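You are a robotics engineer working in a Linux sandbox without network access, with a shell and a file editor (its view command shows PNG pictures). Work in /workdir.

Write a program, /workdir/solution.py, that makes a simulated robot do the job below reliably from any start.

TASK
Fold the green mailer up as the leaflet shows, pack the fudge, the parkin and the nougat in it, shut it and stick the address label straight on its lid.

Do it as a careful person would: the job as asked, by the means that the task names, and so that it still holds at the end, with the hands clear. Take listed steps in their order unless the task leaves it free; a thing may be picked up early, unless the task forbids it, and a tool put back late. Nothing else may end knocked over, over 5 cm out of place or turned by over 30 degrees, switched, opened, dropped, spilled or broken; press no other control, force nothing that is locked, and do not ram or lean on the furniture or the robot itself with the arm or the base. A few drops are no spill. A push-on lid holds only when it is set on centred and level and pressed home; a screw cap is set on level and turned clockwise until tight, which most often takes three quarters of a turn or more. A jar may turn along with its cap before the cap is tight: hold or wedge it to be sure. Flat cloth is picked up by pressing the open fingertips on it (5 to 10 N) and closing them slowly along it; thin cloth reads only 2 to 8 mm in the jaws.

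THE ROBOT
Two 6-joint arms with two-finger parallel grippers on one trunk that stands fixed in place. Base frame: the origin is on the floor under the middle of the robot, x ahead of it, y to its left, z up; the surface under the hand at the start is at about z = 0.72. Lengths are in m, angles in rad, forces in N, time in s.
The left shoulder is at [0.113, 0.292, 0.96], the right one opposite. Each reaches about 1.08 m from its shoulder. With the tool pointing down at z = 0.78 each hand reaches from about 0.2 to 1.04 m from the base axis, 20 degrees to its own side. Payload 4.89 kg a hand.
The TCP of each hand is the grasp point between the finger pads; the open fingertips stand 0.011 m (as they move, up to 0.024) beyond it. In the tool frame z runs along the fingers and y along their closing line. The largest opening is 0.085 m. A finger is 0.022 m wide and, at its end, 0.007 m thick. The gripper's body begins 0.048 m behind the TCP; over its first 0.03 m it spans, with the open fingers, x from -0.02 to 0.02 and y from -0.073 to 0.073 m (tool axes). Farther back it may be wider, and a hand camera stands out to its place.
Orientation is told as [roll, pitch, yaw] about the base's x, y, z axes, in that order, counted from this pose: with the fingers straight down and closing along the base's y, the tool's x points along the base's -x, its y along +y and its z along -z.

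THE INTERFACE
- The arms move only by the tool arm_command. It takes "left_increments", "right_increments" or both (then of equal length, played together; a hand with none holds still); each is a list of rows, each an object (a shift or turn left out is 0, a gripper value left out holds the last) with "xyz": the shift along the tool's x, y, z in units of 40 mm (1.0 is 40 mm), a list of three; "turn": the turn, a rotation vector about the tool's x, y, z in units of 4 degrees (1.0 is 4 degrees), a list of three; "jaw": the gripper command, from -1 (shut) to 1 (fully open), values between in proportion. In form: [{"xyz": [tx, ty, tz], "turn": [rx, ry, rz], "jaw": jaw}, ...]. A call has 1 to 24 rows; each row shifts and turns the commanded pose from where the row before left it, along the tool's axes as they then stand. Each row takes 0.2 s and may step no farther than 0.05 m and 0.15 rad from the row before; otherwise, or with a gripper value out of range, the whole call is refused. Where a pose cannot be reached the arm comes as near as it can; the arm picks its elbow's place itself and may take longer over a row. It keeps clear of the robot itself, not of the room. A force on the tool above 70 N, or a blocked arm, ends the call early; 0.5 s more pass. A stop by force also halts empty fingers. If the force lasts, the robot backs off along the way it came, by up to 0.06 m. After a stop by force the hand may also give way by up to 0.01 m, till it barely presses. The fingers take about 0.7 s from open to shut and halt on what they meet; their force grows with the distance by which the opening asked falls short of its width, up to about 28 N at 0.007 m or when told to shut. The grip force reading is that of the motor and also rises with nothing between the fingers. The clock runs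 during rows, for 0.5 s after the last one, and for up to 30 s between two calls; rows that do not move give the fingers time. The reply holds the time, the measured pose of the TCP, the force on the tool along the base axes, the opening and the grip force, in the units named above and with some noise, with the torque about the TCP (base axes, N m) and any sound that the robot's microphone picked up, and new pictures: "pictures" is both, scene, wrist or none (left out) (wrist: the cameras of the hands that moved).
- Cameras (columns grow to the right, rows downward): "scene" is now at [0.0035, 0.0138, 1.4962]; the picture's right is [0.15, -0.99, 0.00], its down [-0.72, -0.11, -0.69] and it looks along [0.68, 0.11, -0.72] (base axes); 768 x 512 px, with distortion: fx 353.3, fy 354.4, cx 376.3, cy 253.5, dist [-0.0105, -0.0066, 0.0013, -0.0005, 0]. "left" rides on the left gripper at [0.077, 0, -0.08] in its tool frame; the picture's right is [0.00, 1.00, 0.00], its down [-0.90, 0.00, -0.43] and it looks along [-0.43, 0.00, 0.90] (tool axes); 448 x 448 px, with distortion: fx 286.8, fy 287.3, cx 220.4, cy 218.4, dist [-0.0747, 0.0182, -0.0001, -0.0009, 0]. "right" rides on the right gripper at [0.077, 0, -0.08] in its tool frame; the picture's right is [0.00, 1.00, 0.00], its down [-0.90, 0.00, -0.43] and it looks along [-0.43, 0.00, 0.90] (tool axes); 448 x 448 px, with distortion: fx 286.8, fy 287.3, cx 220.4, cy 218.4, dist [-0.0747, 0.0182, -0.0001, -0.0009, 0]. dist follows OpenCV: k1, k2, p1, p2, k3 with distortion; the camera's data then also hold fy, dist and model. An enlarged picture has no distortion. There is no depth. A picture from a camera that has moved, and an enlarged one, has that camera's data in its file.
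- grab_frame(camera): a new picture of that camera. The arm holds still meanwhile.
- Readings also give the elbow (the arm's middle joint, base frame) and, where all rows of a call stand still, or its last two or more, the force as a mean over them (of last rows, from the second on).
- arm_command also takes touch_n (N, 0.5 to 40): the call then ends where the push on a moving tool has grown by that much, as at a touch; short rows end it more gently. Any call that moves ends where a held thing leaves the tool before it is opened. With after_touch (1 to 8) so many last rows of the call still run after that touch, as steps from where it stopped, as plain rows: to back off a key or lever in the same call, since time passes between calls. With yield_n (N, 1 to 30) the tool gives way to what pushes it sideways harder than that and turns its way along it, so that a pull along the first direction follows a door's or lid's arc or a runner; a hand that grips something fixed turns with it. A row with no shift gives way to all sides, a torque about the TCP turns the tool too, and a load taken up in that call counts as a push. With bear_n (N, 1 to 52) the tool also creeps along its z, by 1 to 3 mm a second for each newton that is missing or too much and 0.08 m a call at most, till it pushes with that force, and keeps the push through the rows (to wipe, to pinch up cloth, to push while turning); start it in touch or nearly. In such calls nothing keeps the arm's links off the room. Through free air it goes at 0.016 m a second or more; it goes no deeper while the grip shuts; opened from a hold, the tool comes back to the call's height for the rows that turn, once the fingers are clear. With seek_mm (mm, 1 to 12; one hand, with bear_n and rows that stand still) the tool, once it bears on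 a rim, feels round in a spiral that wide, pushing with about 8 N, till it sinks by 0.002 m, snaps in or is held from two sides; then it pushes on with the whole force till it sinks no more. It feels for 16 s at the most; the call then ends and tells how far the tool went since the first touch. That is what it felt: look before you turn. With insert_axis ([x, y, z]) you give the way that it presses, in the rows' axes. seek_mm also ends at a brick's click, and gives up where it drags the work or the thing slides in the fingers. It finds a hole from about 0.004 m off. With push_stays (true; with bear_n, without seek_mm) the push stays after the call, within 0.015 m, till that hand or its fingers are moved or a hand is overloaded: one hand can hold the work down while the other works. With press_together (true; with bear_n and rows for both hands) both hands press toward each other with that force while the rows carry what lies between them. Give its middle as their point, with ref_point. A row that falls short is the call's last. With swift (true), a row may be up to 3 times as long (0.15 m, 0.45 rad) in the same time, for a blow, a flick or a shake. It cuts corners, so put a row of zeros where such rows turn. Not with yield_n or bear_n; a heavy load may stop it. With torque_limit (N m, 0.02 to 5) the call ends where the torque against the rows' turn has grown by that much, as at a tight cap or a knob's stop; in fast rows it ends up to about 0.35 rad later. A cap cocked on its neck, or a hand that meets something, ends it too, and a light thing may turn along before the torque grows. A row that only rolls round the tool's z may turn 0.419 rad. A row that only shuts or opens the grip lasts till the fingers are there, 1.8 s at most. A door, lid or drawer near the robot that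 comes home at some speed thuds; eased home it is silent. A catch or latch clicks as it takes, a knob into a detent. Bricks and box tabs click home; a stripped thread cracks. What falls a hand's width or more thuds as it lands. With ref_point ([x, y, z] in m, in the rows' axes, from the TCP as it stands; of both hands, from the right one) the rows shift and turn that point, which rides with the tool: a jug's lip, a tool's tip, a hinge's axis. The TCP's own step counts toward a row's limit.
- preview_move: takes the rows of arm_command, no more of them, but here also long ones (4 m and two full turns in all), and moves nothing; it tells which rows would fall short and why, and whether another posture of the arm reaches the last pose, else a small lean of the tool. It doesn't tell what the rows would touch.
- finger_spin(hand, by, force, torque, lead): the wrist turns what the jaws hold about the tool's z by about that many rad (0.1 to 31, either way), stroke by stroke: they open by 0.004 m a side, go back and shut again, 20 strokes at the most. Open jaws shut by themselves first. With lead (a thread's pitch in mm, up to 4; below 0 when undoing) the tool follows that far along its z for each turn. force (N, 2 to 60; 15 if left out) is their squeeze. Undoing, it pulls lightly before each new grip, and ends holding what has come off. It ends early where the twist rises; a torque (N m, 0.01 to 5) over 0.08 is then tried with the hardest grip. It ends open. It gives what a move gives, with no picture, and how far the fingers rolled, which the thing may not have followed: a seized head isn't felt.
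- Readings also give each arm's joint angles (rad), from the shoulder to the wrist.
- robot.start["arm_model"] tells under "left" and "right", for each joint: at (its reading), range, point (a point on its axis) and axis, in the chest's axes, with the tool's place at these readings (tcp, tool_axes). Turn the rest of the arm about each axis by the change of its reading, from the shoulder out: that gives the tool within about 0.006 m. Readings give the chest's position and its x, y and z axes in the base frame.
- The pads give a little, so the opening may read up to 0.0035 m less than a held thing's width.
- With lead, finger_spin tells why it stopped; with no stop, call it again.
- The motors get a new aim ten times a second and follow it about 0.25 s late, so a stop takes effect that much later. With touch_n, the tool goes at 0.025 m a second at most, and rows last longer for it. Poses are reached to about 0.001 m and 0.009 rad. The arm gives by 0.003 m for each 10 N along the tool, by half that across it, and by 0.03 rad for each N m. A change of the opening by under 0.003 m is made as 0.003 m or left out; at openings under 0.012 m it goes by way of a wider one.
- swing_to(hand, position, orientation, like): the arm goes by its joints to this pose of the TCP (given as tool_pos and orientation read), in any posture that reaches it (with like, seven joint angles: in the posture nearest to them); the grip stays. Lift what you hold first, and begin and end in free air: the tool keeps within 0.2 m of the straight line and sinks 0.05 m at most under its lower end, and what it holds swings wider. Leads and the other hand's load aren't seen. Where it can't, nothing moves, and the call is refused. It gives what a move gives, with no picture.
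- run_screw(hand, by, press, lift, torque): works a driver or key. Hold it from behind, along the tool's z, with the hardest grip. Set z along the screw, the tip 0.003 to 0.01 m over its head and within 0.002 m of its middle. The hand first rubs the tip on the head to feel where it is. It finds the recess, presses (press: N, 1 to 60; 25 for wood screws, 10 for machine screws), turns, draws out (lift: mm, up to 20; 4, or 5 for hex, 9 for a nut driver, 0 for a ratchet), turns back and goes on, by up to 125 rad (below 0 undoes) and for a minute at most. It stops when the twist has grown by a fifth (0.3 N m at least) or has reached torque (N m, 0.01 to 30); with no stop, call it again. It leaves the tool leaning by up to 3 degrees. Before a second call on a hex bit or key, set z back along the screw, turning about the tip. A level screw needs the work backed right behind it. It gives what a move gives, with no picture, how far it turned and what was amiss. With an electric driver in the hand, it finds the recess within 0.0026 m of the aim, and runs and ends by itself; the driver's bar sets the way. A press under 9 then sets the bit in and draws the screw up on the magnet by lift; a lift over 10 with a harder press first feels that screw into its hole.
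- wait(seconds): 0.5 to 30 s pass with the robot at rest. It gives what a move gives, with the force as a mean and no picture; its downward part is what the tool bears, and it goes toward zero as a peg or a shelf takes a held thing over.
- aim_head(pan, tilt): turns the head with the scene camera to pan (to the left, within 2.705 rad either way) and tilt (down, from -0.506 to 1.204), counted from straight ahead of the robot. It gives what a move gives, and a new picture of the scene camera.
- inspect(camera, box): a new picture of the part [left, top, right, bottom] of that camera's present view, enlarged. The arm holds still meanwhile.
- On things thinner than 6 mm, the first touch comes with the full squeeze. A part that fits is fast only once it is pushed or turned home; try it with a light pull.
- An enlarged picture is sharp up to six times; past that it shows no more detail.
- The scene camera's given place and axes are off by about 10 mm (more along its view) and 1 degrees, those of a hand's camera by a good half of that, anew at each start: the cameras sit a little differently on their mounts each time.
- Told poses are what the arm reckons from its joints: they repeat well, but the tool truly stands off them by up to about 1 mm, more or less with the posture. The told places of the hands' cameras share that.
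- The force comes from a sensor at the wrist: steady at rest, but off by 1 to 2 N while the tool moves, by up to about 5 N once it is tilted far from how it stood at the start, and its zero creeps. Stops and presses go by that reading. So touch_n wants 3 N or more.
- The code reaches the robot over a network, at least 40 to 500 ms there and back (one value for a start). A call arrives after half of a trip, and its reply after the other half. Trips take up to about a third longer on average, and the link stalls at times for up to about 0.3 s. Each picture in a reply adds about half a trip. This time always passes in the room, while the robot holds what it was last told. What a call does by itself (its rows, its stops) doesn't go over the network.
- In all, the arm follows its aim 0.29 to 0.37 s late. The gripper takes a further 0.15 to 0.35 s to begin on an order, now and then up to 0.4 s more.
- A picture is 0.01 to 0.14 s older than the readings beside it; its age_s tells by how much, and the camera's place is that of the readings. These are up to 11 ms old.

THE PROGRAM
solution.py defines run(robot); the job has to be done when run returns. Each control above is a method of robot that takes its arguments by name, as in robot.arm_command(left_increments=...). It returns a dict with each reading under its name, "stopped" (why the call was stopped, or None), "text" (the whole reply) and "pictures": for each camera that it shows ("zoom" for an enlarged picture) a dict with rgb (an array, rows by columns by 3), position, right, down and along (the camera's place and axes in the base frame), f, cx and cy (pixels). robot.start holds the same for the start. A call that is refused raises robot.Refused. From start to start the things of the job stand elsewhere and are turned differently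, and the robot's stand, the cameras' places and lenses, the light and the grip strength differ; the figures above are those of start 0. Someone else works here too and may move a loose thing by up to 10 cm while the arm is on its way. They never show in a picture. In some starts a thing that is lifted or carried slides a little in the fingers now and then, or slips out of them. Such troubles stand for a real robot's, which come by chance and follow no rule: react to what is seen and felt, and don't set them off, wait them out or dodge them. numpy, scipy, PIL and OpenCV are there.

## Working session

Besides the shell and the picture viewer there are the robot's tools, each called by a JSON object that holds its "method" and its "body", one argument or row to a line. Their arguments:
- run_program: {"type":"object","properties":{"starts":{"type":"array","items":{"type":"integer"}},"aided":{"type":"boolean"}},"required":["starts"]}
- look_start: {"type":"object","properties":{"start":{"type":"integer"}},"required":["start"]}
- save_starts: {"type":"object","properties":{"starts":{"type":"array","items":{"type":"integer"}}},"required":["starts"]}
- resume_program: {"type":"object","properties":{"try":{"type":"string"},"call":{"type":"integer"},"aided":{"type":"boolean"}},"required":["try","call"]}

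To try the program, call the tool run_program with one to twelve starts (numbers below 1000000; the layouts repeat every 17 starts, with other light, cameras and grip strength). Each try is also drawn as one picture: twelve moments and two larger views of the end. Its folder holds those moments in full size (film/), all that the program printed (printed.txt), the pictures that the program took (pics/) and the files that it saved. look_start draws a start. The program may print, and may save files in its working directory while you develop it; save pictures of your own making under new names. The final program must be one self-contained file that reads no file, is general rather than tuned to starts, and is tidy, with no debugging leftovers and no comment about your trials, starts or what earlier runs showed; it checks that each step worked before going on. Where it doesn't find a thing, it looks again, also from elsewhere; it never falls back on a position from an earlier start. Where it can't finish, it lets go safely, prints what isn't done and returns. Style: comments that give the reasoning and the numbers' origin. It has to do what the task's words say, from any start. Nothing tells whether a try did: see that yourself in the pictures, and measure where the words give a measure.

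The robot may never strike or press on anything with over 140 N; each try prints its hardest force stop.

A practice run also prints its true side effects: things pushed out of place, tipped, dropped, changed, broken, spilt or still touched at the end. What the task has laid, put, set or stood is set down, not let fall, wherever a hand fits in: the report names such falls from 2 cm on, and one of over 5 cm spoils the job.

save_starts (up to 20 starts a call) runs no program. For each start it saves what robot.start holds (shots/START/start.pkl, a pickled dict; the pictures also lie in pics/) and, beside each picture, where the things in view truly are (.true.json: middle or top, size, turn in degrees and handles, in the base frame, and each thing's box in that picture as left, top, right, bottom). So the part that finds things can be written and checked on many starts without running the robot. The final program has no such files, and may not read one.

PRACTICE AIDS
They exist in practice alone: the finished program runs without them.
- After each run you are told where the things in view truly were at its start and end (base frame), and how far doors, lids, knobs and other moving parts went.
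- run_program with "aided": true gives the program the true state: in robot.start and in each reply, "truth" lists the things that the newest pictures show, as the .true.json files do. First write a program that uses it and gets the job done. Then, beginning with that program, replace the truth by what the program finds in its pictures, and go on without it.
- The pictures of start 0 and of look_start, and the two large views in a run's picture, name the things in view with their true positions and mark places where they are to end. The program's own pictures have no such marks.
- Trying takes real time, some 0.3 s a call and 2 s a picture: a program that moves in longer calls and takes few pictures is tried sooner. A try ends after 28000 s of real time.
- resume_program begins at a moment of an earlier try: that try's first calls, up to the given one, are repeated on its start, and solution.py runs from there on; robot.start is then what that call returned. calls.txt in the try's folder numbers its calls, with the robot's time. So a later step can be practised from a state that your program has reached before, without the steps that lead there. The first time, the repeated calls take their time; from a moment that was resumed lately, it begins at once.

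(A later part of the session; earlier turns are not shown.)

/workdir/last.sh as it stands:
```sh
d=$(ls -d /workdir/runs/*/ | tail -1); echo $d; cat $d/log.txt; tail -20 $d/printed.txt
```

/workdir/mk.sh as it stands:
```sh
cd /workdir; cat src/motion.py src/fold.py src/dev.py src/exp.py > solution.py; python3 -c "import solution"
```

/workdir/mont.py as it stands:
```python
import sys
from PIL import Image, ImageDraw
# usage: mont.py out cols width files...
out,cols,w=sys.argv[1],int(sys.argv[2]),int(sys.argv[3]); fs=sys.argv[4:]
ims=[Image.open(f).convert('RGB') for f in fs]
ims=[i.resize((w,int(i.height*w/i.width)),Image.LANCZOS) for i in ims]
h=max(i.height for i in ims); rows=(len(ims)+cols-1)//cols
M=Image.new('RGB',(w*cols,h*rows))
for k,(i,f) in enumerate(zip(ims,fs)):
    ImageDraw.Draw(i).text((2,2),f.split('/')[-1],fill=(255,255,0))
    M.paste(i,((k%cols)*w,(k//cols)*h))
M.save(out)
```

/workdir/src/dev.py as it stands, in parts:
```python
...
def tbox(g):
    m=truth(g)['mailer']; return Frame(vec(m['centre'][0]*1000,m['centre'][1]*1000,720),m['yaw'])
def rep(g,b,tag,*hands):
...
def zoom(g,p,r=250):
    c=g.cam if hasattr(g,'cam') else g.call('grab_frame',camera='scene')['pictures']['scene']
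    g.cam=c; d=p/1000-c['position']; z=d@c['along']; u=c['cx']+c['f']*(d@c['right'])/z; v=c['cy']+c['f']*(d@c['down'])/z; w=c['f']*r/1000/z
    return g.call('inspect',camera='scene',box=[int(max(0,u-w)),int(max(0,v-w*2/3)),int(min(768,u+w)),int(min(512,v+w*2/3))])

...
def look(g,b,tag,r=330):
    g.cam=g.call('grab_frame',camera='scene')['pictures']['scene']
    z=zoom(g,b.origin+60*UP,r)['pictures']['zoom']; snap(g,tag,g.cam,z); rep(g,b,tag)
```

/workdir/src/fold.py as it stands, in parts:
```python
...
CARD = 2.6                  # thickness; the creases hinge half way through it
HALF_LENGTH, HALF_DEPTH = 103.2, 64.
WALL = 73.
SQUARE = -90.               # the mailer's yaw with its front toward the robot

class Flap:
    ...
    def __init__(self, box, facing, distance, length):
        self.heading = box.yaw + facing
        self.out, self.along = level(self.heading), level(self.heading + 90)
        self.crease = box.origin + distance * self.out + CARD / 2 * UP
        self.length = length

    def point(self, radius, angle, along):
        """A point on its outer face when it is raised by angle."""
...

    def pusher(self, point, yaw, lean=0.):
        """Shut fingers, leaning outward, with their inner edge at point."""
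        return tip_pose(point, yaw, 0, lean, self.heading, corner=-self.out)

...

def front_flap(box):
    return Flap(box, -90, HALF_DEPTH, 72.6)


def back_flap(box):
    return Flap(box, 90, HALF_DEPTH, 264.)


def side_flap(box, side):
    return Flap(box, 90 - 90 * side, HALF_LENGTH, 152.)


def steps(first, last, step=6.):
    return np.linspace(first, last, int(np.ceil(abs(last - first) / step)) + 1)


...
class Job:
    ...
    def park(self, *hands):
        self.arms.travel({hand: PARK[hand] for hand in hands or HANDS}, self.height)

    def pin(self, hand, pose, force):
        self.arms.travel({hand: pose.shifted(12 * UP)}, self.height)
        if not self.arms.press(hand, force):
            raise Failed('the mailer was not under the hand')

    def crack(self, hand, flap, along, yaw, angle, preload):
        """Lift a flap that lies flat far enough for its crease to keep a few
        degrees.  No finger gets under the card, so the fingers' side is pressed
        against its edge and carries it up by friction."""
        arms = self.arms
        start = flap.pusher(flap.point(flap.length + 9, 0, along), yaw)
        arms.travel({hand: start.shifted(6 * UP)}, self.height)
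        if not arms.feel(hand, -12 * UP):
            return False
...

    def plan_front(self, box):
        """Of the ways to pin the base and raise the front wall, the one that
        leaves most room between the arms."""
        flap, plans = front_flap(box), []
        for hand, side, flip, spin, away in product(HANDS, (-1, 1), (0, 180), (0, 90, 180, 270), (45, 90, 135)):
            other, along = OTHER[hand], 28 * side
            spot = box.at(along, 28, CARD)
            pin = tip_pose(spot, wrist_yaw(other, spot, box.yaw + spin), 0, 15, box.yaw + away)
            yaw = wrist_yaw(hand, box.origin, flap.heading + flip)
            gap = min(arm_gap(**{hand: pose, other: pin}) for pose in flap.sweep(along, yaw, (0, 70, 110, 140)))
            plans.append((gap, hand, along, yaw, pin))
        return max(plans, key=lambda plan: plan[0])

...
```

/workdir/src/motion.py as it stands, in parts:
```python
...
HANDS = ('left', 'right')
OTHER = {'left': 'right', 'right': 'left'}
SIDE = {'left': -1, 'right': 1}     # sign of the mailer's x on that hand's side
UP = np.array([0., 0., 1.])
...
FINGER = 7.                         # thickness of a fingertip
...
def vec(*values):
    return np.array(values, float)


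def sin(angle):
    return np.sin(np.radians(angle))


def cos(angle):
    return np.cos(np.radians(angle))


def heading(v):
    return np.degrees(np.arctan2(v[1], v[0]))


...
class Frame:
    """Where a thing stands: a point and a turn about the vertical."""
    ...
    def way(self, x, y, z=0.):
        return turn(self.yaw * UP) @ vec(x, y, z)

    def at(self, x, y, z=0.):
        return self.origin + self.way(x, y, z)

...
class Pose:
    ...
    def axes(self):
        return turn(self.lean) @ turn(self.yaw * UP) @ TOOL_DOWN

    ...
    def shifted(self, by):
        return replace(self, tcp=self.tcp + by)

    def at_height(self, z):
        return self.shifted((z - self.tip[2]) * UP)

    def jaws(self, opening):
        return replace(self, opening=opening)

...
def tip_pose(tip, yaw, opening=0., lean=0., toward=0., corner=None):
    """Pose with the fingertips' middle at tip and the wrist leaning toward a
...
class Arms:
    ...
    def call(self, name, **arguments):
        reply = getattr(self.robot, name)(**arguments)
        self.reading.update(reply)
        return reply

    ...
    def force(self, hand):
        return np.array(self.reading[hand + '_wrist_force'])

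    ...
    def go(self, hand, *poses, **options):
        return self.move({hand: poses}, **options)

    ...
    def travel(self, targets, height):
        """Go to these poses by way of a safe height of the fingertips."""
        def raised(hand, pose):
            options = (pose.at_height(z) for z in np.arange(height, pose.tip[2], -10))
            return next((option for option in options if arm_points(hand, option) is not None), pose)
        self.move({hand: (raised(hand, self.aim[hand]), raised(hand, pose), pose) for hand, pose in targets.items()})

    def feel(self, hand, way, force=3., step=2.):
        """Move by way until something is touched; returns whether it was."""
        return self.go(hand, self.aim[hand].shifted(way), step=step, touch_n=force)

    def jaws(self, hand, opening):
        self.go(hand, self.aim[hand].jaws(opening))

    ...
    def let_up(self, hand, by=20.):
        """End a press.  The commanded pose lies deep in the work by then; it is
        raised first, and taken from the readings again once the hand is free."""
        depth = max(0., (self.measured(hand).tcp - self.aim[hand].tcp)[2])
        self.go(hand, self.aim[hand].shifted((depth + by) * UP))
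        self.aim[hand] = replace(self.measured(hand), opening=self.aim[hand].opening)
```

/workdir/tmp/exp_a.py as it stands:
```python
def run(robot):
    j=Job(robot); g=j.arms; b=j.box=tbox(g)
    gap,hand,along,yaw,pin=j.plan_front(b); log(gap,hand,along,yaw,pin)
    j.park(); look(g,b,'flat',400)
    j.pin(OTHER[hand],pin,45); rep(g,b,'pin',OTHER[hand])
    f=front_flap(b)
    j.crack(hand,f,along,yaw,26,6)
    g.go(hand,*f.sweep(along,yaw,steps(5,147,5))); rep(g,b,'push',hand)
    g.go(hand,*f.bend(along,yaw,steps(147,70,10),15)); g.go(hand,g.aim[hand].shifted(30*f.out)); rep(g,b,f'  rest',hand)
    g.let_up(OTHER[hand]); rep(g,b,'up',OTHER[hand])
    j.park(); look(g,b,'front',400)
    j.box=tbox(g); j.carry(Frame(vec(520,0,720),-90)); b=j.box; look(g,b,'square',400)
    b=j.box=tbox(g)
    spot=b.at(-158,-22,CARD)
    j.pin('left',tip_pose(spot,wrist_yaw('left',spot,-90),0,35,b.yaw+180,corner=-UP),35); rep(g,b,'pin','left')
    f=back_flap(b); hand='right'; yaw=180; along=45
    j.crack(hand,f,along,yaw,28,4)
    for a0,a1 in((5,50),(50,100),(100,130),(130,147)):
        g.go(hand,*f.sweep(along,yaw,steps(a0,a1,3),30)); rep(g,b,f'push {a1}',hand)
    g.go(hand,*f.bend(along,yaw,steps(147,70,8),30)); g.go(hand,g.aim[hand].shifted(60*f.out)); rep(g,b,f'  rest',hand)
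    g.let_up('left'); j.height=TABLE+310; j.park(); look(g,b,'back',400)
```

```bash
cd /workdir; sh last.sh
```

```text
/workdir/runs/021_start0/
[-33.69965467 340.09611963   0.47006447]
[3 121s] 0 |r tip=[-33.2 339.7 2.1] e=[0.5 3.4 1.6] F=[ 0.7 10. 0. ] o=0.0 fw=83 lfe=-1 lwt=1 l=1 box=[ 1. -0. 2.],-90.0,0
[4 123s] 1 |r tip=[-32.8 339.6 6.4] e=[0.9 3.3 1.4] F=[ 1.9 9.8 -0.1] o=0.0 fw=83 lfe=-1 lwt=1 l=1 box=[ 1. -0. 2.],-90.0,0
[5 124s] 3 |r tip=[-32.9 338.9 15.2] e=[0.8 3. 1.1] F=[1.4 9.5 0.1] o=0.0 bw=1 fw=83 lfe=-1 lwt=1 l=3 tf=1 box=[ 1. -0. 2.],-90.0,0
[6 127s] 6 |r tip=[-32.6 337.8 29. ] e=[1.1 2.9 1.3] F=[2. 8.6 0.6] o=0.0 bw=3 fw=83 lfe=-1 lwt=1 l=5 tf=1 box=[ 1. -0. 2.],-90.0,0
[7 129s] 9 |r tip=[-32.5 335.7 42. ] e=[1.1 2.7 0.8] F=[2.5 6.7 0.3] o=0.0 bw=4 fw=83 lfe=-1 lwt=1 l=7 tf=2 box=[ 1. -0. 2.],-90.0,0
[8 131s] 12 |r tip=[-32.5 333.1 55.7] e=[1.1 2.6 1.1] F=[1.9 6.4 1.1] o=0.0 bw=5 fw=83 lfe=-1 lwt=1 l=8 tf=3 box=[ 1. -0. 2.],-90.0,0
[9 133s] 15 |r tip=[-32.9 329.5 68.8] e=[0.8 2.2 1. ] F=[1.6 6.9 1.2] o=0.0 bw=7 fw=83 lfe=-1 lwt=1 l=10 tf=4 box=[ 1. -0. 2.],-90.0,0
[10 136s] 18 |r tip=[-33.6 323.2 80.5] e=[ 0.1 -0.1 -0.3] F=[0.1 0.2 0.1] o=0.0 fw=83 lfe=-1 lwt=1 box=[ 1. -0. 2.],-90.0,0
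[11 138s] 21 |r tip=[-33.6 319. 93.5] e=[ 0.1 0.3 -0.2] F=[ 0.4 -0.1 0.3] o=0.0 fw=83 lfe=-1 lwt=1 box=[ 1. -0. 2.],-90.0,0
[12 140s] 25 |r tip=[-33.6 311.6 110. ] e=[ 0.1 -0. -0.4] F=[-0.1 0.1 -0.2] o=0.0 fw=83 lfe=-1 lwt=1 box=[ 1. -0. 2.],-90.0,0
```

```bash
cd /workdir
python3 - <<'E'
s=open('/workdir/src/fold.py').read()
a=s.index("    def pusher("); b=s.index("def front_flap")
s=s[:a]+'''    def pusher(self, point, yaw, lean=0., opening=0.):
        """Fingers side by side along the crease, leaning outward, with the middle
        of their tips' inner edge at point."""
        return tip_pose(point, yaw, opening, lean, self.heading, corner=-self.out)

    def prier(self, point, yaw, finger, skew, roll):
        """Open fingers with the outer corner of one (+1 or -1 along the crease) at
        point; skew turns finger +1 ahead of the other, and roll raises it."""
        return tip_pose(point, yaw + skew, PRY, roll, self.heading - 90, corner=finger * self.along - self.out)

    def sweep(self, along, yaw, angles, lean, squeeze=2.):
        """Poses that push it through these angles.  While it is flatter than the
        fingers, its free edge rides on their side, held by friction and so by a
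        squeeze along the card, until the push is steeper than the friction angle
        of 30 degrees.  Later the tips push on its face, and low down, where they
        bend no other crease."""
        poses = []
        for angle in angles:
            tilt = min(lean, angle / 3)
            depth, short = (np.interp(angle, (20, 50), ends) for ends in ((10, 18), (squeeze, 1)))
            if angle < 90 - tilt:
                point = self.point(self.length - short, angle, along) - depth * (sin(tilt) * self.out + cos(tilt) * UP)
            else:
                radius = self.length - short - depth
                point = self.point(np.interp(angle, (100, 130), (radius, min(radius, 95))), angle, along)
            poses.append(self.pusher(point, yaw, tilt, PRY))
        return poses

    def bend(self, along, yaw, angles, lean):
        radius = min(self.length - 19, 95)
        return [self.pusher(self.point(radius, angle, along), yaw, lean, PRY) for angle in angles]


'''+s[b:]
s=s.replace("SQUARE = -90.","PRY = 44.                   # opening of the jaws that raise a flap\nSQUARE = -90.")
a=s.index("    def crack("); b=s.index("    def plan_front")
s=s[:a]+'''    def pry(self, hand, flap, along, yaw, squeeze):
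        """Get a finger below the edge of a flap that lies flat; returns the flap's
        angle then, or None.  No fingertip fits under the card, so one finger is
        pressed against the edge and lifts it 12 mm by friction while the other
        stays down on the table, ready to take over."""
        arms, half, lift = self.arms, PRY / 2 + FINGER, 12.
        corner = flap.point(flap.length + 9, 0, along + half)
        start = flap.prier(corner, yaw, 1, 6, 0)
        arms.travel({hand: start.shifted(6 * UP)}, self.height)
        if not arms.feel(hand, -12 * UP):
            return None
        arms.go(hand, arms.aim[hand].shifted(4 * UP), arms.aim[hand].shifted(0.8 * UP))
        free = arms.force(hand)
        for _ in range(3):      # a touch that builds up no force was a rub on the table
            beyond = (arms.aim[hand].tcp - start.tcp) @ flap.out + 20
            if beyond < 1 or not arms.feel(hand, -beyond * flap.out, 4, 1):
                return None
            edge = corner + arms.aim[hand].tcp - start.tcp
            rep(arms, self.box, 'edge', hand)
            arms.go(hand, arms.aim[hand].shifted(-squeeze * flap.out))
            rep(arms, self.box, 'preload', hand)
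            if (arms.force(hand) - free) @ flap.out > 3:
                break
        else:
            return None
        flap.crease = flap.crease + ((edge - corner) @ flap.out + 9) * flap.out

        def held(height):
            return edge + height * UP - (squeeze + height ** 2 / (2 * flap.length)) * flap.out
        roll = np.degrees(np.arcsin((lift - 1) / (2 * half)))
        low = held(lift) - 2 * half * cos(roll) * flap.along - (lift - 1) * UP
        arms.go(hand, *[flap.prier(held(t * lift), yaw, 1, 6, t * roll) for t in np.linspace(0.2, 1, 5)])
        rep(arms, self.box, 'lifted', hand)
        arms.go(hand, flap.prier(held(lift), yaw, 1, 0, roll), flap.prier(low, yaw, -1, -6, roll), swing=3)
        rep(arms, self.box, 'handed', hand)
        return np.degrees(np.arcsin(2.2 * lift / flap.length))

'''+s[b:]
open('/workdir/src/fold.py','w').write(s)
E
cat > src/exp.py <<'E'
def run(robot):
    j=Job(robot); g=j.arms; g.pressing.add('left'); g.aim['left']=g.aim['left'].shifted(-14*UP); b=j.box=Frame(vec(478,1,720),-90.)
    g.aim['right']=replace(g.aim['right'],opening=0)
    zoom(g,b.at(0,130),230)
    f=back_flap(b); hand='right'; yaw=180; along=20
    a=j.pry(hand,f,along,yaw,3)
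    for a0,a1 in((a,a),(a,15),(15,30),(30,50),(50,100),(100,130),(130,143)):
        g.go(hand,*f.sweep(along,yaw,steps(a0,a1,3),30),swing=3 if a1==a else 8); rep(g,b,f'push {a1}',hand)
    g.call('wait',seconds=8); rep(g,b,'push',hand)
    g.go(hand,*f.bend(along,yaw,steps(143,70,8),30)); g.go(hand,g.aim[hand].shifted(50*f.out),tip_pose(b.at(320,170,130),90)); rep(g,b,f'  rest',hand)
    g.let_up('left'); j.park(); look(g,b,'back',400)
E
sh mk.sh
```

```text
(no output)
```

{"method": "resume_program", "body": {
  "try": "020_start0",
  "call": 38,
  "aided": true
}}

```text
start 0: the program ran to its end; ended at 168 s after 24 calls; force stops 0; side effects: none; picture: runs/022_start0/film.png
truly, at the start (base frame, m): green mailer middle [0.65, 0.095, 0.721], turned -128.0 degrees; fudge middle [0.744, 0.534, 0.728], turned 142.0 degrees; green mailer inside top [0.653, 0.093, 0.723], turned -128.0 degrees; parkin middle [0.876, 0.477, 0.728], turned 165.0 degrees; nougat middle [0.885, 0.56, 0.728], turned 175.0 degrees; address label middle [0.806, -0.307, 0.795], turned -115.0 degrees; green mailer right outer wall middle [0.564, -0.016, 0.721], turned to 0.0 degrees (shut 90.0, open 0.0); green mailer right wall top middle [0.54, -0.047, 0.721], turned to 0.0 degrees (shut 90.0, open 0.0); green mailer right inner wall middle [0.516, -0.078, 0.721], turned to 0.0 degrees (shut 90.0, open 0.0); green mailer right back ear middle [0.65, -0.067, 0.721], turned to 0.0 degrees (shut 90.0, open 0.0); green mailer right front ear middle [0.493, 0.054, 0.721], turned to -0.0 degrees (shut 90.0, open 0.0); green mailer back wall middle [0.73, 0.034, 0.721], turned to -0.0 degrees (shut 90.0, open 0.0); green mailer front wall middle [0.571, 0.157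, 0.721], turned to 0.0 degrees (shut 90.0, open 0.0); green mailer right lid wing middle [0.735, -0.122, 0.721], turned to 0.0 degrees (shut 90.0, open 0.0); green mailer left front ear middle [0.65, 0.258, 0.721], turned to -0.0 degrees (shut 90.0, open 0.0); green mailer lid middle [0.808, -0.027, 0.721], turned to -0.0 degrees (shut 90.0, open 0.0)
truly, at the end (base frame, m): green mailer middle [0.478, 0.0, 0.721], turned -91.0 degrees; fudge middle [0.744, 0.534, 0.728], turned 142.0 degrees; green mailer inside top [0.482, 0.0, 0.723], turned -91.0 degrees; parkin middle [0.876, 0.477, 0.728], turned 165.0 degrees; nougat middle [0.885, 0.56, 0.728], turned 175.0 degrees; address label middle [0.806, -0.307, 0.795], turned -115.0 degrees; green mailer left inner wall middle [0.48, 0.22, 0.722], turned to 0.0 degrees (shut 90.0, open 0.0); green mailer right inner wall middle [0.476, -0.219, 0.722], turned to 0.0 degrees (shut 90.0, open 0.0)
truly, parts that move: green mailer right outer wall turns from 90 (shut) to 0 (open) degrees: 0 at the start, 0 to 0 on the way, 0 at the end; green mailer right wall top turns from 90 (shut) to 0 (open) degrees: 0 at the start, 0 to 0 on the way, 0 at the end; green mailer right inner wall turns from 90 (shut) to 0 (open) degrees: 0 at the start, 0 to 0 on the way, 0 at the end; green mailer right back ear turns from 90 (shut) to 0 (open) degrees: 0 at the start, 0 to 0 on the way, 0 at the end; green mailer right front ear turns from 90 (shut) to 0 (open) degrees: -0 at the start, -0.9 to -0 on the way, -0.9 at the end; green mailer back wall turns from 90 (shut) to 0 (open) degrees: -0 at the start, -0 to 140.1 on the way, 84.2 at the end; green mailer front wall turns from 90 (shut) to 0 (open) degrees: 0 at the start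, 0 to 90.3 on the way, 83.1 at the end; green mailer right lid wing turns from 90 (shut) to 0 (open) degrees: 0 at the start, 0 to 0 on the way, 0 at the end
```

```bash
cd /workdir; sh last.sh
```

```text
/workdir/runs/022_start0/
[7 120s] edge |r tip=[-21.8 342.9 0.3] e=[-0.5 -0. -0.6] F=[ 0.4 -0. 1.1] o=44.4 fw=83 lfe=-1 lwt=1 box=[ 1. -0. 2.],-90.0,0
[8 121s] preload |r tip=[-21.7 342.5 0.8] e=[-0.4 2.4 -0.1] F=[ 0. 8.6 -0.2] o=44.4 fw=83 lfe=-1 lwt=1 box=[ 1. -0. 2.],-90.0,0
[9 123s] lifted |r tip=[-21.9 342. 7.6] e=[-0.2 2.3 0. ] F=[ 0.2 7.4 -0.2] o=43.9 fw=83 lfe=-1 lwt=1 l=2 box=[ 1. -0. 2.],-90.0,0
[10 125s] handed |r tip=[-19.2 341.4 6.9] e=[ 0. 1.8 -0.3] F=[1. 5. 0.] o=44.4 fw=83 lfe=-1 lwt=1 l=2 box=[ 1. -0. 2.],-90.0,0
[11 127s] push 5.739170477266787 |r tip=[-19.2 338.3 15.6] e=[ 0.8 1.9 -0.2] F=[2.4 4.1 0. ] o=43.9 fw=83 lfe=-1 lwt=1 l=3 box=[ 1. -0. 2.],-90.0,0
[12 129s] push 15 |r tip=[-19.5 330. 56.7] e=[ 0.4 1.6 -0.2] F=[1.5 3.3 0.2] o=43.9 fw=83 lfe=-1 lwt=1 l=8 tf=3 box=[ 1. -0. 2.],-90.0,0
[13 131s] push 30 |r tip=[-19.7 302.3 116.7] e=[ 0.3 0.8 -0.3] F=[0.5 4.1 1.2] o=44.4 fw=83 lfe=-1 lwt=1 l=18 tf=6 box=[ 1. -0. 2.],-90.0,0
[14 134s] push 50 |r tip=[-20.3 240.2 180.7] e=[-0.3 -0.2 -0.9] F=[-0.3 1.4 -0.7] o=44.4 fw=83 lfe=-1 lwt=1 l=34 tf=6 box=[ 1. -0. 2.],-90.0,0
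[15 138s] push 100 |r tip=[-20. 32.6 236.3] e=[-0. -0.6 -1. ] F=[-0.3 1.7 0. ] o=44.4 fw=83 lfe=-1 lwt=1 l=38 tf=5 box=[ 1. -0. 2.],-90.0,0
[16 142s] push 130 |r tip=[-19.8 14. 68.9] e=[ 0.2 -0.3 -0.6] F=[-0.6 0.5 3. ] o=44.4 bw=124 fw=83 lfe=-1 lwt=1 l=26 tf=1 box=[ 1. -0. 2.],-90.0,0
[17 144s] push 143 |r tip=[-20.1 0.5 55.6] e=[-0.1 1. 1.5] F=[-0.4 2. 8.5] o=44.9 bw=139 fw=83 lbe=-4 lfe=-1 lwt=1 l=21 box=[ 1. -0. 2.],-90.0,0
[18 153s] push |r tip=[-19.9 -0.5 54.5] e=[0.1 0.1 0.5] F=[-1.9 1.5 5.7] o=44.4 bw=140 fw=83 lbe=-8 lfe=-1 lwt=1 l=21 box=[ 1. -0. 2.],-91.0,0
[20 160s] rest |r tip=[320. 170. 128.9] e=[ 0. -0.1 -1.1] F=[ 0.4 0.2 -0.1] o=0.0 bw=84 fw=83 lbe=-1 lfe=-1 lwt=1 l=20 box=[ 1. -0. 2.],-91.0,0
[24 166s] back box=[ 1. -0. 1.],-91.0,0
```

```bash
cd /workdir; python3 - <<'E'
s=open('/workdir/src/fold.py').read()
s=s.replace("PRY = 44. ","PRY = 56. ")
s=s.replace("        self.length = length\n","        self.length = length\n        self.pried = min(22., length / 6)    # how high its edge is lifted by friction\n")
s=s.replace("""            depth, short = (np.interp(angle, (20, 50), ends) for ends in ((10, 18), (squeeze, 1)))
""","""            depth = np.interp(angle, (10, 50), (self.pried - 2, 12))
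            short = np.interp(self.length * sin(angle), (30, 70), (squeeze, 0.5))
""")
s=s.replace("PRY / 2 + FINGER, 12.","PRY / 2 + FINGER, flap.pried")
s=s.replace("np.linspace(0.2, 1, 5)])","steps(0, 1, 2.5 / lift)[1:]])")
s=s.replace("2.2 * lift / flap.length","(lift + 8) / flap.length")
s=s.replace("radius = min(self.length - 19, 95)","radius = min(self.length - 12.5, 95)")
open('/workdir/src/fold.py','w').write(s)
s=open('/workdir/src/exp.py').read()
s=s.replace("(a,a),(a,15),(15,30),(30,50),(50,100)","(a,a),(a,15),(15,22),(22,30),(30,50),(50,70),(70,100)").replace("along=20","along=10")
open('/workdir/src/exp.py','w').write(s)
E
sh mk.sh
```

```text
(no output)
```

{"method": "resume_program", "body": {
  "try": "020_start0",
  "call": 38,
  "aided": true
}}

```text
start 0: the program ran to its end; ended at 170 s after 26 calls; force stops 0; side effects: none; picture: runs/023_start0/film.png
truly, at the start (base frame, m): green mailer middle [0.65, 0.095, 0.721], turned -128.0 degrees; fudge middle [0.744, 0.534, 0.728], turned 142.0 degrees; green mailer inside top [0.653, 0.093, 0.723], turned -128.0 degrees; parkin middle [0.876, 0.477, 0.728], turned 165.0 degrees; nougat middle [0.885, 0.56, 0.728], turned 175.0 degrees; address label middle [0.806, -0.307, 0.795], turned -115.0 degrees; green mailer right outer wall middle [0.564, -0.016, 0.721], turned to 0.0 degrees (shut 90.0, open 0.0); green mailer right wall top middle [0.54, -0.047, 0.721], turned to 0.0 degrees (shut 90.0, open 0.0); green mailer right inner wall middle [0.516, -0.078, 0.721], turned to 0.0 degrees (shut 90.0, open 0.0); green mailer right back ear middle [0.65, -0.067, 0.721], turned to 0.0 degrees (shut 90.0, open 0.0); green mailer right front ear middle [0.493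, 0.054, 0.721], turned to -0.0 degrees (shut 90.0, open 0.0); green mailer back wall middle [0.73, 0.034, 0.721], turned to -0.0 degrees (shut 90.0, open 0.0); green mailer front wall middle [0.571, 0.157, 0.721], turned to 0.0 degrees (shut 90.0, open 0.0); green mailer right lid wing middle [0.735, -0.122, 0.721], turned to 0.0 degrees (shut 90.0, open 0.0); green mailer left front ear middle [0.65, 0.258, 0.721], turned to -0.0 degrees (shut 90.0, open 0.0); green mailer lid middle [0.808, -0.027, 0.721], turned to -0.0 degrees (shut 90.0, open 0.0)
truly, at the end (base frame, m): green mailer middle [0.478, 0.0, 0.722], turned -91.0 degrees; fudge middle [0.744, 0.534, 0.728], turned 142.0 degrees; green mailer inside top [0.482, 0.0, 0.723], turned -91.0 degrees; parkin middle [0.876, 0.477, 0.728], turned 165.0 degrees; nougat middle [0.885, 0.56, 0.728], turned 175.0 degrees; address label middle [0.806, -0.307, 0.795], turned -115.0 degrees; green mailer right inner wall middle [0.476, -0.219, 0.722], turned to 0.0 degrees (shut 90.0, open 0.0); green mailer left inner wall middle [0.48, 0.22, 0.722], turned to 0.0 degrees (shut 90.0, open 0.0)
truly, parts that move: green mailer right outer wall turns from 90 (shut) to 0 (open) degrees: 0 at the start, 0 to 0 on the way, 0 at the end; green mailer right wall top turns from 90 (shut) to 0 (open) degrees: 0 at the start, 0 to 0 on the way, 0 at the end; green mailer right inner wall turns from 90 (shut) to 0 (open) degrees: 0 at the start, 0 to 0 on the way, 0 at the end; green mailer right back ear turns from 90 (shut) to 0 (open) degrees: 0 at the start, 0 to 0 on the way, 0 at the end; green mailer right front ear turns from 90 (shut) to 0 (open) degrees: -0 at the start, -0.9 to -0 on the way, -0.9 at the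 end; green mailer back wall turns from 90 (shut) to 0 (open) degrees: -0 at the start, -0 to 140.7 on the way, 80.4 at the end; green mailer front wall turns from 90 (shut) to 0 (open) degrees: 0 at the start, 0 to 83.2 on the way, 83.2 at the end; green mailer right lid wing turns from 90 (shut) to 0 (open) degrees: 0 at the start, 0 to 0 on the way, 0 at the end
```

```bash
cd /workdir; sh last.sh | sed 's/fw=83//;s/lfe=-1 lwt=1//'
```

```text
/workdir/runs/023_start0/
[7 120s] edge |r tip=[-11.3 343.2 1. ] e=[ 0. -0. -0.2] F=[0.1 1.9 0.9] o=56.4   box=[ 1. -0. 2.],-90.0,0
[8 121s] preload |r tip=[-11.3 342.9 1. ] e=[ 0. 2.6 -0.1] F=[0.5 7.1 0.5] o=55.9   box=[ 1. -0. 2.],-90.0,0
[9 124s] lifted |r tip=[-12.5 341.8 12.8] e=[ 0.4 2.4 -0.2] F=[0.1 7.2 0.5] o=55.9   l=4 tf=1 box=[ 1. -0. 2.],-90.0,0
[10 126s] handed |r tip=[ -9.8 341. 11.8] e=[ 0.5 1.7 -0.5] F=[1.4 6.1 0.7] o=56.4   l=4 tf=1 box=[ 1. -0. 2.],-90.0,0
[11 128s] push 6.524978844143799 |r tip=[ -9.3 337.5 9. ] e=[ 0.8 2.3 -0.3] F=[2.8 6. 0.9] o=55.7   l=4 tf=1 box=[ 1. -0. 2.],-90.0,0
[12 130s] push 15 |r tip=[ -9.2 329.6 47.7] e=[ 0.7 0.9 -0.6] F=[1.1 2.7 0. ] o=55.9   l=8 tf=3 box=[ 1. -0. 2.],-90.0,0
[13 132s] push 22 |r tip=[ -9.6 318.4 79.4] e=[ 0.4 0.4 -0.5] F=[ 0.5 1.5 -0.8] o=55.9   l=11 tf=4 box=[ 1. -0. 2.],-90.0,0
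[14 134s] push 30 |r tip=[ -9.4 302. 113.2] e=[ 0.6 0.5 -1. ] F=[ 0.2 1.5 -0.2] o=55.9   l=13 tf=4 box=[ 1. -0. 2.],-90.0,0
[15 136s] push 50 |r tip=[ -9.7 242.5 187.2] e=[ 0.3 0.4 -0.4] F=[0.3 1.8 0. ] o=55.9   l=14 tf=5 box=[ 1. -0. 2.],-90.0,0
[16 139s] push 70 |r tip=[ -9.3 161.9 232.7] e=[ 0.7 -0.1 -0.2] F=[-0.6 1.8 0.2] o=56.4   l=12 tf=5 box=[ 1. -0. 2.],-90.0,0
[17 142s] push 100 |r tip=[ -9.3 31.9 242.5] e=[ 0.7 0.3 -1.1] F=[-1. 1.5 -0.2] o=55.9   l=10 tf=4 box=[ 1. -0. 2.],-90.0,0
[18 145s] push 130 |r tip=[-9.1 15. 69.3] e=[ 0.9 1. -0.2] F=[-0.9 0.8 1.9] o=56.4 bw=129   l=4 box=[ 1. -0. 2.],-90.0,0
[19 148s] push 143 |r tip=[-9.4 1.4 55.6] e=[0.6 2.3 1.5] F=[-0.7 5.7 4.2] o=56.9 bw=139  lbe=-5  l=9 box=[ 1. -0. 2.],-90.0,0
[20 156s] push |r tip=[-8.8 0.3 54.4] e=[1.2 1.3 0.4] F=[-0.4 3.8 2.1] o=56.4 bw=141  lbe=-10  l=7 box=[ 1. -0. 2.],-91.0,0
[22 163s] rest |r tip=[320.9 171.5 129.3] e=[ 0.9 1.4 -0.7] F=[ 0.4 -0.1 -0.5] o=0.0 bw=80  lbe=-1  l=1 box=[ 1. -0. 2.],-91.0,0
[26 169s] back box=[ 1. -0. 2.],-91.0,0
```

```bash
cd /workdir
cat >> src/fold.py <<'E'

    def ear(self, hand, end, wall, angle):
        """Shut fingers against the outer face of the ear on this hand's side of the
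        front (end -1) or back wall (+1), with the ear turned in by angle.  They lean
        far out at first, to pass under the lid's wing."""
        box, side = self.box, SIDE[hand]
        ray, inward, outward = box.way(0, end * cos(wall), sin(wall)), box.way(0, -end * sin(wall), cos(wall)), box.way(side, 0)
        along, normal = (cos(a) * outward + sin(a) * inward for a in (angle, angle - 90))
        lean, swung = (np.interp(angle, (0, 45, 90, 150), knots) for knots in ((50, 50, 38, 20), (-30, 0, 20, 20)))
        point = box.at(100 * side, end * HALF_DEPTH, CARD / 2) + 30 * ray + 42 * along + CARD / 2 * normal
        pose = tip_pose(point, 0, 0, lean, heading(box.way(side * cos(swung), -end * sin(swung))))
        return pose.shifted(abs(normal @ pose.axes[:, :2]) @ (11, FINGER) * normal)

    def fold_ear(self, hand, end, wall, angle=150):
        arms = self.arms
        start = self.ear(hand, end, wall, 0).shifted(self.box.way(0, 18 * end))
        arms.go(hand, start.shifted(self.box.way(70 * SIDE[hand], 0, 50)), start)
        arms.go(hand, *[self.ear(hand, end, wall, a) for a in steps(0, angle, 10)])
        arms.call('wait', seconds=7)
        rep(arms, self.box, 'ear', hand)
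        back = [self.ear(hand, end, wall, a) for a in steps(angle, 75, 15)]
        arms.go(hand, *back, back[-1].shifted(self.box.way(100 * SIDE[hand], 0, 70)))
        rep(arms, self.box, 'ear rest')

    def rolled(self, side, angle, radius, y):
        """A point on the outer face of an inner wall that is rolled in by angle
        while the outer wall stands upright; the two creases at the top share it."""
        def ray(a):
            return self.box.way(-side * sin(a), 0, cos(a))
        top = self.box.at(side * HALF_LENGTH, y, WALL + CARD / 2)
        return top + 6.7 * ray(angle / 2) + radius * ray(angle) + CARD / 2 * ray(angle - 90)

    def straddle(self, side, opening, z):
        """Jaws across a side wall, the outer pad just clear of it."""
        return tip_pose(self.box.at(side * (HALF_LENGTH + CARD / 2 + 0.5 - opening / 2), -5, z), self.box.yaw + 90, opening)

    def fold_side(self, hand):
        arms, box, side = self.arms, self.box, SIDE[hand]
        flap, yaw = side_flap(box, side), box.yaw + 90 + 90 * side
        along = -6 * side
        angle = self.pry(hand, flap, along, yaw, 3)
        arms.go(hand, *flap.sweep(along, yaw, [angle], 15), swing=3)
        for a0, a1 in ((angle, 40), (40, 70), (70, 88)):
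            arms.go(hand, *flap.sweep(along, yaw, steps(a0, a1, 4), 15))
            rep(arms, box, f'side {a1}', hand)
        arms.go(hand, *[flap.pusher(self.rolled(side, a, 60 - a / 5, -6), yaw, 15 - a / 4, PRY) for a in steps(0, 55, 8)])
        rep(arms, box, 'roll 55', hand)
        across = [tip_pose(self.rolled(side, a, 50, -5), box.yaw + 90, PRY + 14, corner=-flap.out) for a in (75, 90)]
        arms.go(hand, *across, swing=6)
        rep(arms, box, 'roll 90', hand)
        arms.go(hand, self.straddle(side, 58, 72), step=4)
        rep(arms, box, 'straddle', hand)
        arms.go(hand, self.straddle(side, 52, 50), step=5)
        rep(arms, box, 'down', hand)
        arms.go(hand, self.straddle(side, 44, 32), step=5)
        rep(arms, box, 'down', hand)
        for opening in (30, 20, 14, 10, 7):
            arms.go(hand, self.straddle(side, opening, 32), step=2)
            rep(arms, box, f'close {opening} f={arms.reading[hand + "_finger_force"]}', hand)
        arms.jaws(hand, 30)
        rep(arms, box, 'open', hand)
        arms.go(hand, arms.aim[hand].at_height(self.height))
        rep(arms, box, 'up', hand)
E
cat > src/exp.py <<'E'
def run(robot):
    j=Job(robot); g=j.arms; b=j.box=tbox(g)
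    for h in HANDS: g.aim[h]=replace(g.aim[h],opening=0)
    for hand in HANDS:
        o=OTHER[hand]; s=SIDE[o]
        zoom(g,b.at(SIDE[hand]*170,0,30),130)
        j.pin(o,tip_pose(b.at(45*s,-8,CARD),90*s,0,10,-90*s),25); rep(g,b,'pin',o)
        j.fold_ear(hand,-1,83); j.fold_ear(hand,1,80)
        if hand=='left': g.let_up(o); j.park(); look(g,b,'ears',300)
    j.fold_side('right')
    g.let_up('left'); j.park(); look(g,b,'side',300)
E
sh mk.sh; tail -2 runs/023_start0/calls.txt
```

```text
63 169.4 s grab_frame
64 170.0 s inspect
```

{"method": "resume_program", "body": {
  "try": "023_start0",
  "call": 63,
  "aided": true
}}

```text
start 0: the program ran to its end; ended at 325 s after 60 calls; force stops 0; side effects: none; picture: runs/024_start0/film.png
truly, at the start (base frame, m): green mailer middle [0.65, 0.095, 0.721], turned -128.0 degrees; fudge middle [0.744, 0.534, 0.728], turned 142.0 degrees; green mailer inside top [0.653, 0.093, 0.723], turned -128.0 degrees; parkin middle [0.876, 0.477, 0.728], turned 165.0 degrees; nougat middle [0.885, 0.56, 0.728], turned 175.0 degrees; address label middle [0.806, -0.307, 0.795], turned -115.0 degrees; green mailer right outer wall middle [0.564, -0.016, 0.721], turned to 0.0 degrees (shut 90.0, open 0.0); green mailer right wall top middle [0.54, -0.047, 0.721], turned to 0.0 degrees (shut 90.0, open 0.0); green mailer right inner wall middle [0.516, -0.078, 0.721], turned to 0.0 degrees (shut 90.0, open 0.0); green mailer right back ear middle [0.65, -0.067, 0.721], turned to 0.0 degrees (shut 90.0, open 0.0); green mailer right front ear middle [0.493, 0.054, 0.721], turned to -0.0 degrees (shut 90.0, open 0.0); green mailer back wall middle [0.73, 0.034, 0.721], turned to -0.0 degrees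 (shut 90.0, open 0.0); green mailer front wall middle [0.571, 0.157, 0.721], turned to 0.0 degrees (shut 90.0, open 0.0); green mailer right lid wing middle [0.735, -0.122, 0.721], turned to 0.0 degrees (shut 90.0, open 0.0); green mailer left front ear middle [0.65, 0.258, 0.721], turned to -0.0 degrees (shut 90.0, open 0.0); green mailer lid middle [0.808, -0.027, 0.721], turned to -0.0 degrees (shut 90.0, open 0.0)
truly, at the end (base frame, m): green mailer middle [0.486, -0.002, 0.721], turned -93.0 degrees; fudge middle [0.744, 0.534, 0.728], turned 142.0 degrees; green mailer inside top [0.49, -0.002, 0.723], turned -93.0 degrees; parkin middle [0.876, 0.477, 0.728], turned 165.0 degrees; nougat middle [0.885, 0.56, 0.728], turned 175.0 degrees; address label middle [0.806, -0.307, 0.795], turned -115.0 degrees; green mailer right inner wall middle [0.476, -0.221, 0.722], turned to 0.0 degrees (shut 90.0, open 0.0)
truly, parts that move: green mailer right outer wall turns from 90 (shut) to 0 (open) degrees: 0 at the start, 0 to 0.5 on the way, 0 at the end; green mailer right wall top turns from 90 (shut) to 0 (open) degrees: 0 at the start, 0 to 0 on the way, -0 at the end; green mailer right inner wall turns from 90 (shut) to 0 (open) degrees: 0 at the start, 0 to 0 on the way, 0 at the end; green mailer right back ear turns from 90 (shut) to 0 (open) degrees: 0 at the start, -0.8 to 142.4 on the way, 84 at the end; green mailer right front ear turns from 90 (shut) to 0 (open) degrees: -0 at the start, -0.9 to -0 on the way, -0.8 at the end; green mailer back wall turns from 90 (shut) to 0 (open) degrees: -0 at the start, -0 to 140.7 on the way, 73.2 at the end; green mailer front wall turns from 90 (shut) to 0 (open) degrees: 0 at the start, 0 to 83.2 on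 the way, 83.1 at the end; green mailer right lid wing turns from 90 (shut) to 0 (open) degrees: 0 at the start, 0 to 6.5 on the way, 6.5 at the end
```

```bash
cd /workdir; sh last.sh
```

```text
/workdir/runs/024_start0/
[6 180s] pin |r tip=[46.7 -6.8 4.1] e=[ 1.6 1.1 12. ] F=[ 2.9 -7.3 30.5] o=0.0 bw=80 fw=83 lfe=-1 l=1 rbe=-1 rfe=-1 box=[0. 0. 1.],-91.0,0
   [7]> left hand out of reach, approached as far as the arm can: row 7 (row 7: the arm would meet the robot's body; short by 0.004 m and 0.017 rad)
   [8]> left hand out of reach, approached as far as the arm can: row 1 (row 1: the arm would meet the robot's body; short by 0.043 m and 0.052 rad)
[9 191s] ear |l tip=[-283. -94.3 130. ] e=[ 0. 0. -0.1] F=[-0.4 0.4 -0.9] o=0.0 bw=80 fw=83 lfe=-1 l=1 rbe=-1 rfe=-1 box=[-1. -0. 1.],-91.0,0
[10 196s] ear rest bw=80 fw=83 lfe=-1 lwt=1 l=1 rbe=-1 rfe=-1 box=[-1. -0. 1.],-91.0,0
[13 210s] ear |l tip=[-69.8 37.8 36.2] e=[ 0.4 0.6 -0.3] F=[-1.7 -0.5 -0.2] o=0.0 bw=77 fw=83 lbe=135 lfe=-1 llw=10 lwt=1 rbe=-1 rfe=-1 box=[3. 5. 1.],-94.0,0
[14 213s] ear rest bw=75 fw=83 llw=10 lwt=1 rbe=-1 rfe=-1 box=[3. 5. 1.],-94.0,0
[18 219s] ears box=[3. 5. 1.],-94.0,0
[23 230s] pin |l tip=[-45.8 -7.8 4.7] e=[-0.7 0.3 12.2] F=[-2.6 -6.6 30.5] o=0.0 bw=75 fw=83 lbe=80 lfe=-1 llw=10 lwt=1 rfe=-1 box=[3. 6. 1.],-94.0,0
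   [24]> right hand out of reach, approached as far as the arm can: row 7 (row 7: the arm would meet the robot's body; short by 0.016 m and 0.035 rad)
   [25]> right hand out of reach, approached as far as the arm can: row 1 (row 1: the arm would meet the robot's body; short by 0.037 m and 0.052 rad)
[26 241s] ear |r tip=[293.3 -89.8 135.7] e=[0. 0. 0.] F=[ 0.4 -0.9 0. ] o=0.0 bw=75 fw=83 lbe=80 lfe=-1 llw=10 lwt=1 rfe=-1 box=[3. 6. 1.],-94.0,0
[27 245s] ear rest bw=75 fw=83 lbe=80 lfe=-1 lwt=1 rfe=-1 box=[3. 6. 1.],-94.0,0
[30 260s] ear |r tip=[70.1 37.9 37.6] e=[-0.1 0.6 1.2] F=[ 0.9 -1.2 0.4] o=0.0 bw=76 fw=83 lbe=80 lfe=-1 low=1 rbe=142 rfe=-1 rlw=6 box=[2. 8. 1.],-93.0,0
[31 263s] ear rest bw=73 fw=83 lbe=80 lfe=-1 low=1 lwt=1 rbe=84 rlw=6 box=[2. 8. 1.],-93.0,0
[35 273s] edge |r tip=[273.4 -3.9 1.7] e=[-0. 0.6 0.6] F=[1.7 0.3 0.8] o=55.9 bw=73 fw=83 lbe=80 lfe=-1 low=1 lwt=1 rfe=-1 box=[2. 8. 1.],-93.0,0
[36 275s] preload |r tip=[271.7 -3.5 2.8] e=[1.2 1. 1.6] F=[2.5 0.4 4.1] o=56.4 bw=73 fw=83 lbe=80 lfe=-1 low=1 lwt=1 rfe=-1 box=[2. 8. 1.],-93.0,0
[37 277s] edge |r tip=[265.3 -4. 2.5] e=[-0. 0.5 1.4] F=[ 0.7 -0.4 3.5] o=55.9 bw=73 fw=83 lbe=80 lfe=-1 low=1 lwt=1 rfe=-1 box=[2. 8. 1.],-93.0,0
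[38 278s] preload |r tip=[263.1 -4.3 3.1] e=[0.8 0.3 1.9] F=[ 3.8 -0.1 5.9] o=56.4 bw=73 fw=83 lbe=80 lfe=-1 low=1 lwt=1 rfe=-1 box=[2. 8. 1.],-93.0,0
[39 281s] lifted |r tip=[261.1 -2.9 13. ] e=[ 0.5 0.2 -0. ] F=[ 0.9 -0.7 0.5] o=55.9 bw=73 fw=83 lbe=80 lfe=-1 low=1 lwt=1 rfe=-1 box=[2. 8. 1.],-93.0,0
[40 283s] handed |r tip=[261.1 -5.3 12.8] e=[0.5 0.3 0.6] F=[-0.2 0.2 2.1] o=55.9 bw=73 fw=83 lbe=80 lfe=-1 low=1 lwt=1 rfe=-1 box=[2. 8. 1.],-93.0,0
[42 288s] side 40 |r tip=[223.5 -5.7 81.8] e=[0.4 0.3 0.3] F=[ 0.5 -0.3 0.1] o=55.9 bw=73 fw=83 lbe=80 lfe=-1 low=1 lwt=1 rfe=-1 box=[2. 8. 1.],-93.0,0
[43 291s] side 70 |r tip=[159.6 -5.5 129.4] e=[0.4 0.4 0.6] F=[ 0.6 -0.3 0.4] o=55.9 bw=73 fw=83 lbe=80 lfe=-1 low=1 lwt=1 rbe=84 rfe=-1 rlw=6 box=[2. 8. 1.],-93.0,0
[44 293s] side 88 |r tip=[115.9 -4.9 138.5] e=[0.4 1. 0.7] F=[ 0.4 -0.4 0.4] o=55.9 bw=73 fw=83 lbe=80 lfe=-1 low=1 lwt=1 rbe=84 rfe=-1 rlw=6 box=[2. 8. 1.],-93.0,0
[45 296s] roll 55 |r tip=[ 72.2 -4.7 110. ] e=[0.6 1.3 0.9] F=[ 0.3 -0.3 0.2] o=55.9 bw=73 fw=83 lbe=80 lfe=-1 low=1 lwt=1 l=-1 rbe=84 rfe=-1 rlw=6 box=[2. 8. 1.],-93.0,0
[46 300s] roll 90 |r tip=[90.7 -4.3 80. ] e=[ 0.3 0.7 -0.4] F=[ 0.4 -0.2 0.5] o=70.1 bw=73 fw=83 lbe=80 lfe=-1 low=1 lwt=1 rbe=84 rfe=-1 rlw=6 box=[2. 8. 1.],-93.0,0
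[47 302s] straddle |r tip=[77. -4.5 72.4] e=[1.1 0.5 0.4] F=[ 0.6 -0.3 0. ] o=58.1 bw=73 fw=83 lbe=80 lfe=-1 low=1 lwt=1 rbe=84 rfe=-1 rlw=6 box=[2. 8. 1.],-93.0,0
[48 304s] down |r tip=[79.8 -4.2 50.1] e=[0.9 0.9 0.1] F=[ 0.2 -0.5 0.4] o=52.1 bw=73 fw=83 lbe=80 lfe=-1 low=1 lwt=1 rbe=84 rfe=-1 box=[2. 8. 1.],-93.0,0
[49 306s] down |r tip=[83.6 -3.9 31.3] e=[ 0.7 1.2 -0.7] F=[ 0.1 -0.1 0.6] o=43.9 bw=73 fw=83 lbe=80 lfe=-1 low=1 lwt=1 rbe=84 rfe=-1 box=[2. 8. 1.],-93.0,0
[50 308s] close 30 f=0.0 |r tip=[90.2 -3.9 31.4] e=[ 0.3 1.2 -0.6] F=[ 0.2 -0.4 0.5] o=30.0 bw=73 fw=83 lbe=80 lfe=-1 low=1 lwt=1 rbe=84 rfe=-1 box=[2. 8. 1.],-93.0,0
[51 310s] close 20 f=0.1 |r tip=[95. -3.8 31.4] e=[ 0.1 1.3 -0.6] F=[-0.2 -0.2 0. ] o=19.9 bw=73 fw=83 lbe=80 lfe=-1 low=1 lwt=1 rbe=84 rfe=-1 box=[2. 8. 1.],-93.0,0
[52 311s] close 14 f=0.0 |r tip=[98.6 -4. 31.6] e=[ 0.7 1. -0.4] F=[-0.2 -0.1 0.3] o=13.9 bw=73 fw=83 lbe=80 lfe=-1 low=1 lwt=1 rbe=84 rfe=-1 box=[2. 8. 1.],-93.0,0
[53 312s] close 10 f=0.1 |r tip=[100.6 -4.3 31.5] e=[ 0.7 0.7 -0.5] F=[ 0.2 -0.1 0.4] o=10.1 bw=73 fw=83 lbe=80 lfe=-1 low=1 lwt=1 rbe=84 rfe=-1 box=[2. 8. 1.],-93.0,0
[54 314s] close 7 f=0.0 |r tip=[101.6 -4.1 31.1] e=[ 0.2 0.9 -0.9] F=[-0.1 -0.1 0.3] o=6.7 bw=73 fw=83 lbe=80 lfe=-1 low=1 rbe=84 rfe=-1 box=[2. 8. 1.],-93.0,0
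[55 316s] open |r tip=[101.6 -4.4 32.2] e=[ 0.2 0.6 -0.7] F=[ 0.2 -0.2 0.7] o=30.0 bw=73 fw=83 lbe=80 lfe=-1 low=1 lwt=1 rbe=84 rfe=-1 box=[2. 8. 1.],-93.0,0
[56 318s] up |r tip=[102.2 -4.6 129.4] e=[ 0.8 0.4 -0.6] F=[ 0.3 -0.2 0.1] o=30.0 bw=73 fw=83 lbe=80 lfe=-1 low=1 lwt=1 l=-1 rbe=84 rfe=-1 rlw=6 box=[2. 8. 1.],-93.0,0
[60 324s] side box=[2. 8. 1.],-93.0,0
```

```bash
cd /workdir; ls runs/024_start0/pics | grep png; python3 mont.py tmp/a.png 2 700 $(ls runs/024_start0/pics/*zoom*.png | tail -4)
```

```text
090_scene.png
091_scene.png
092_zoom.png
111_scene.png
112_zoom.png
113_zoom.png
160_scene.png
161_zoom.png
```

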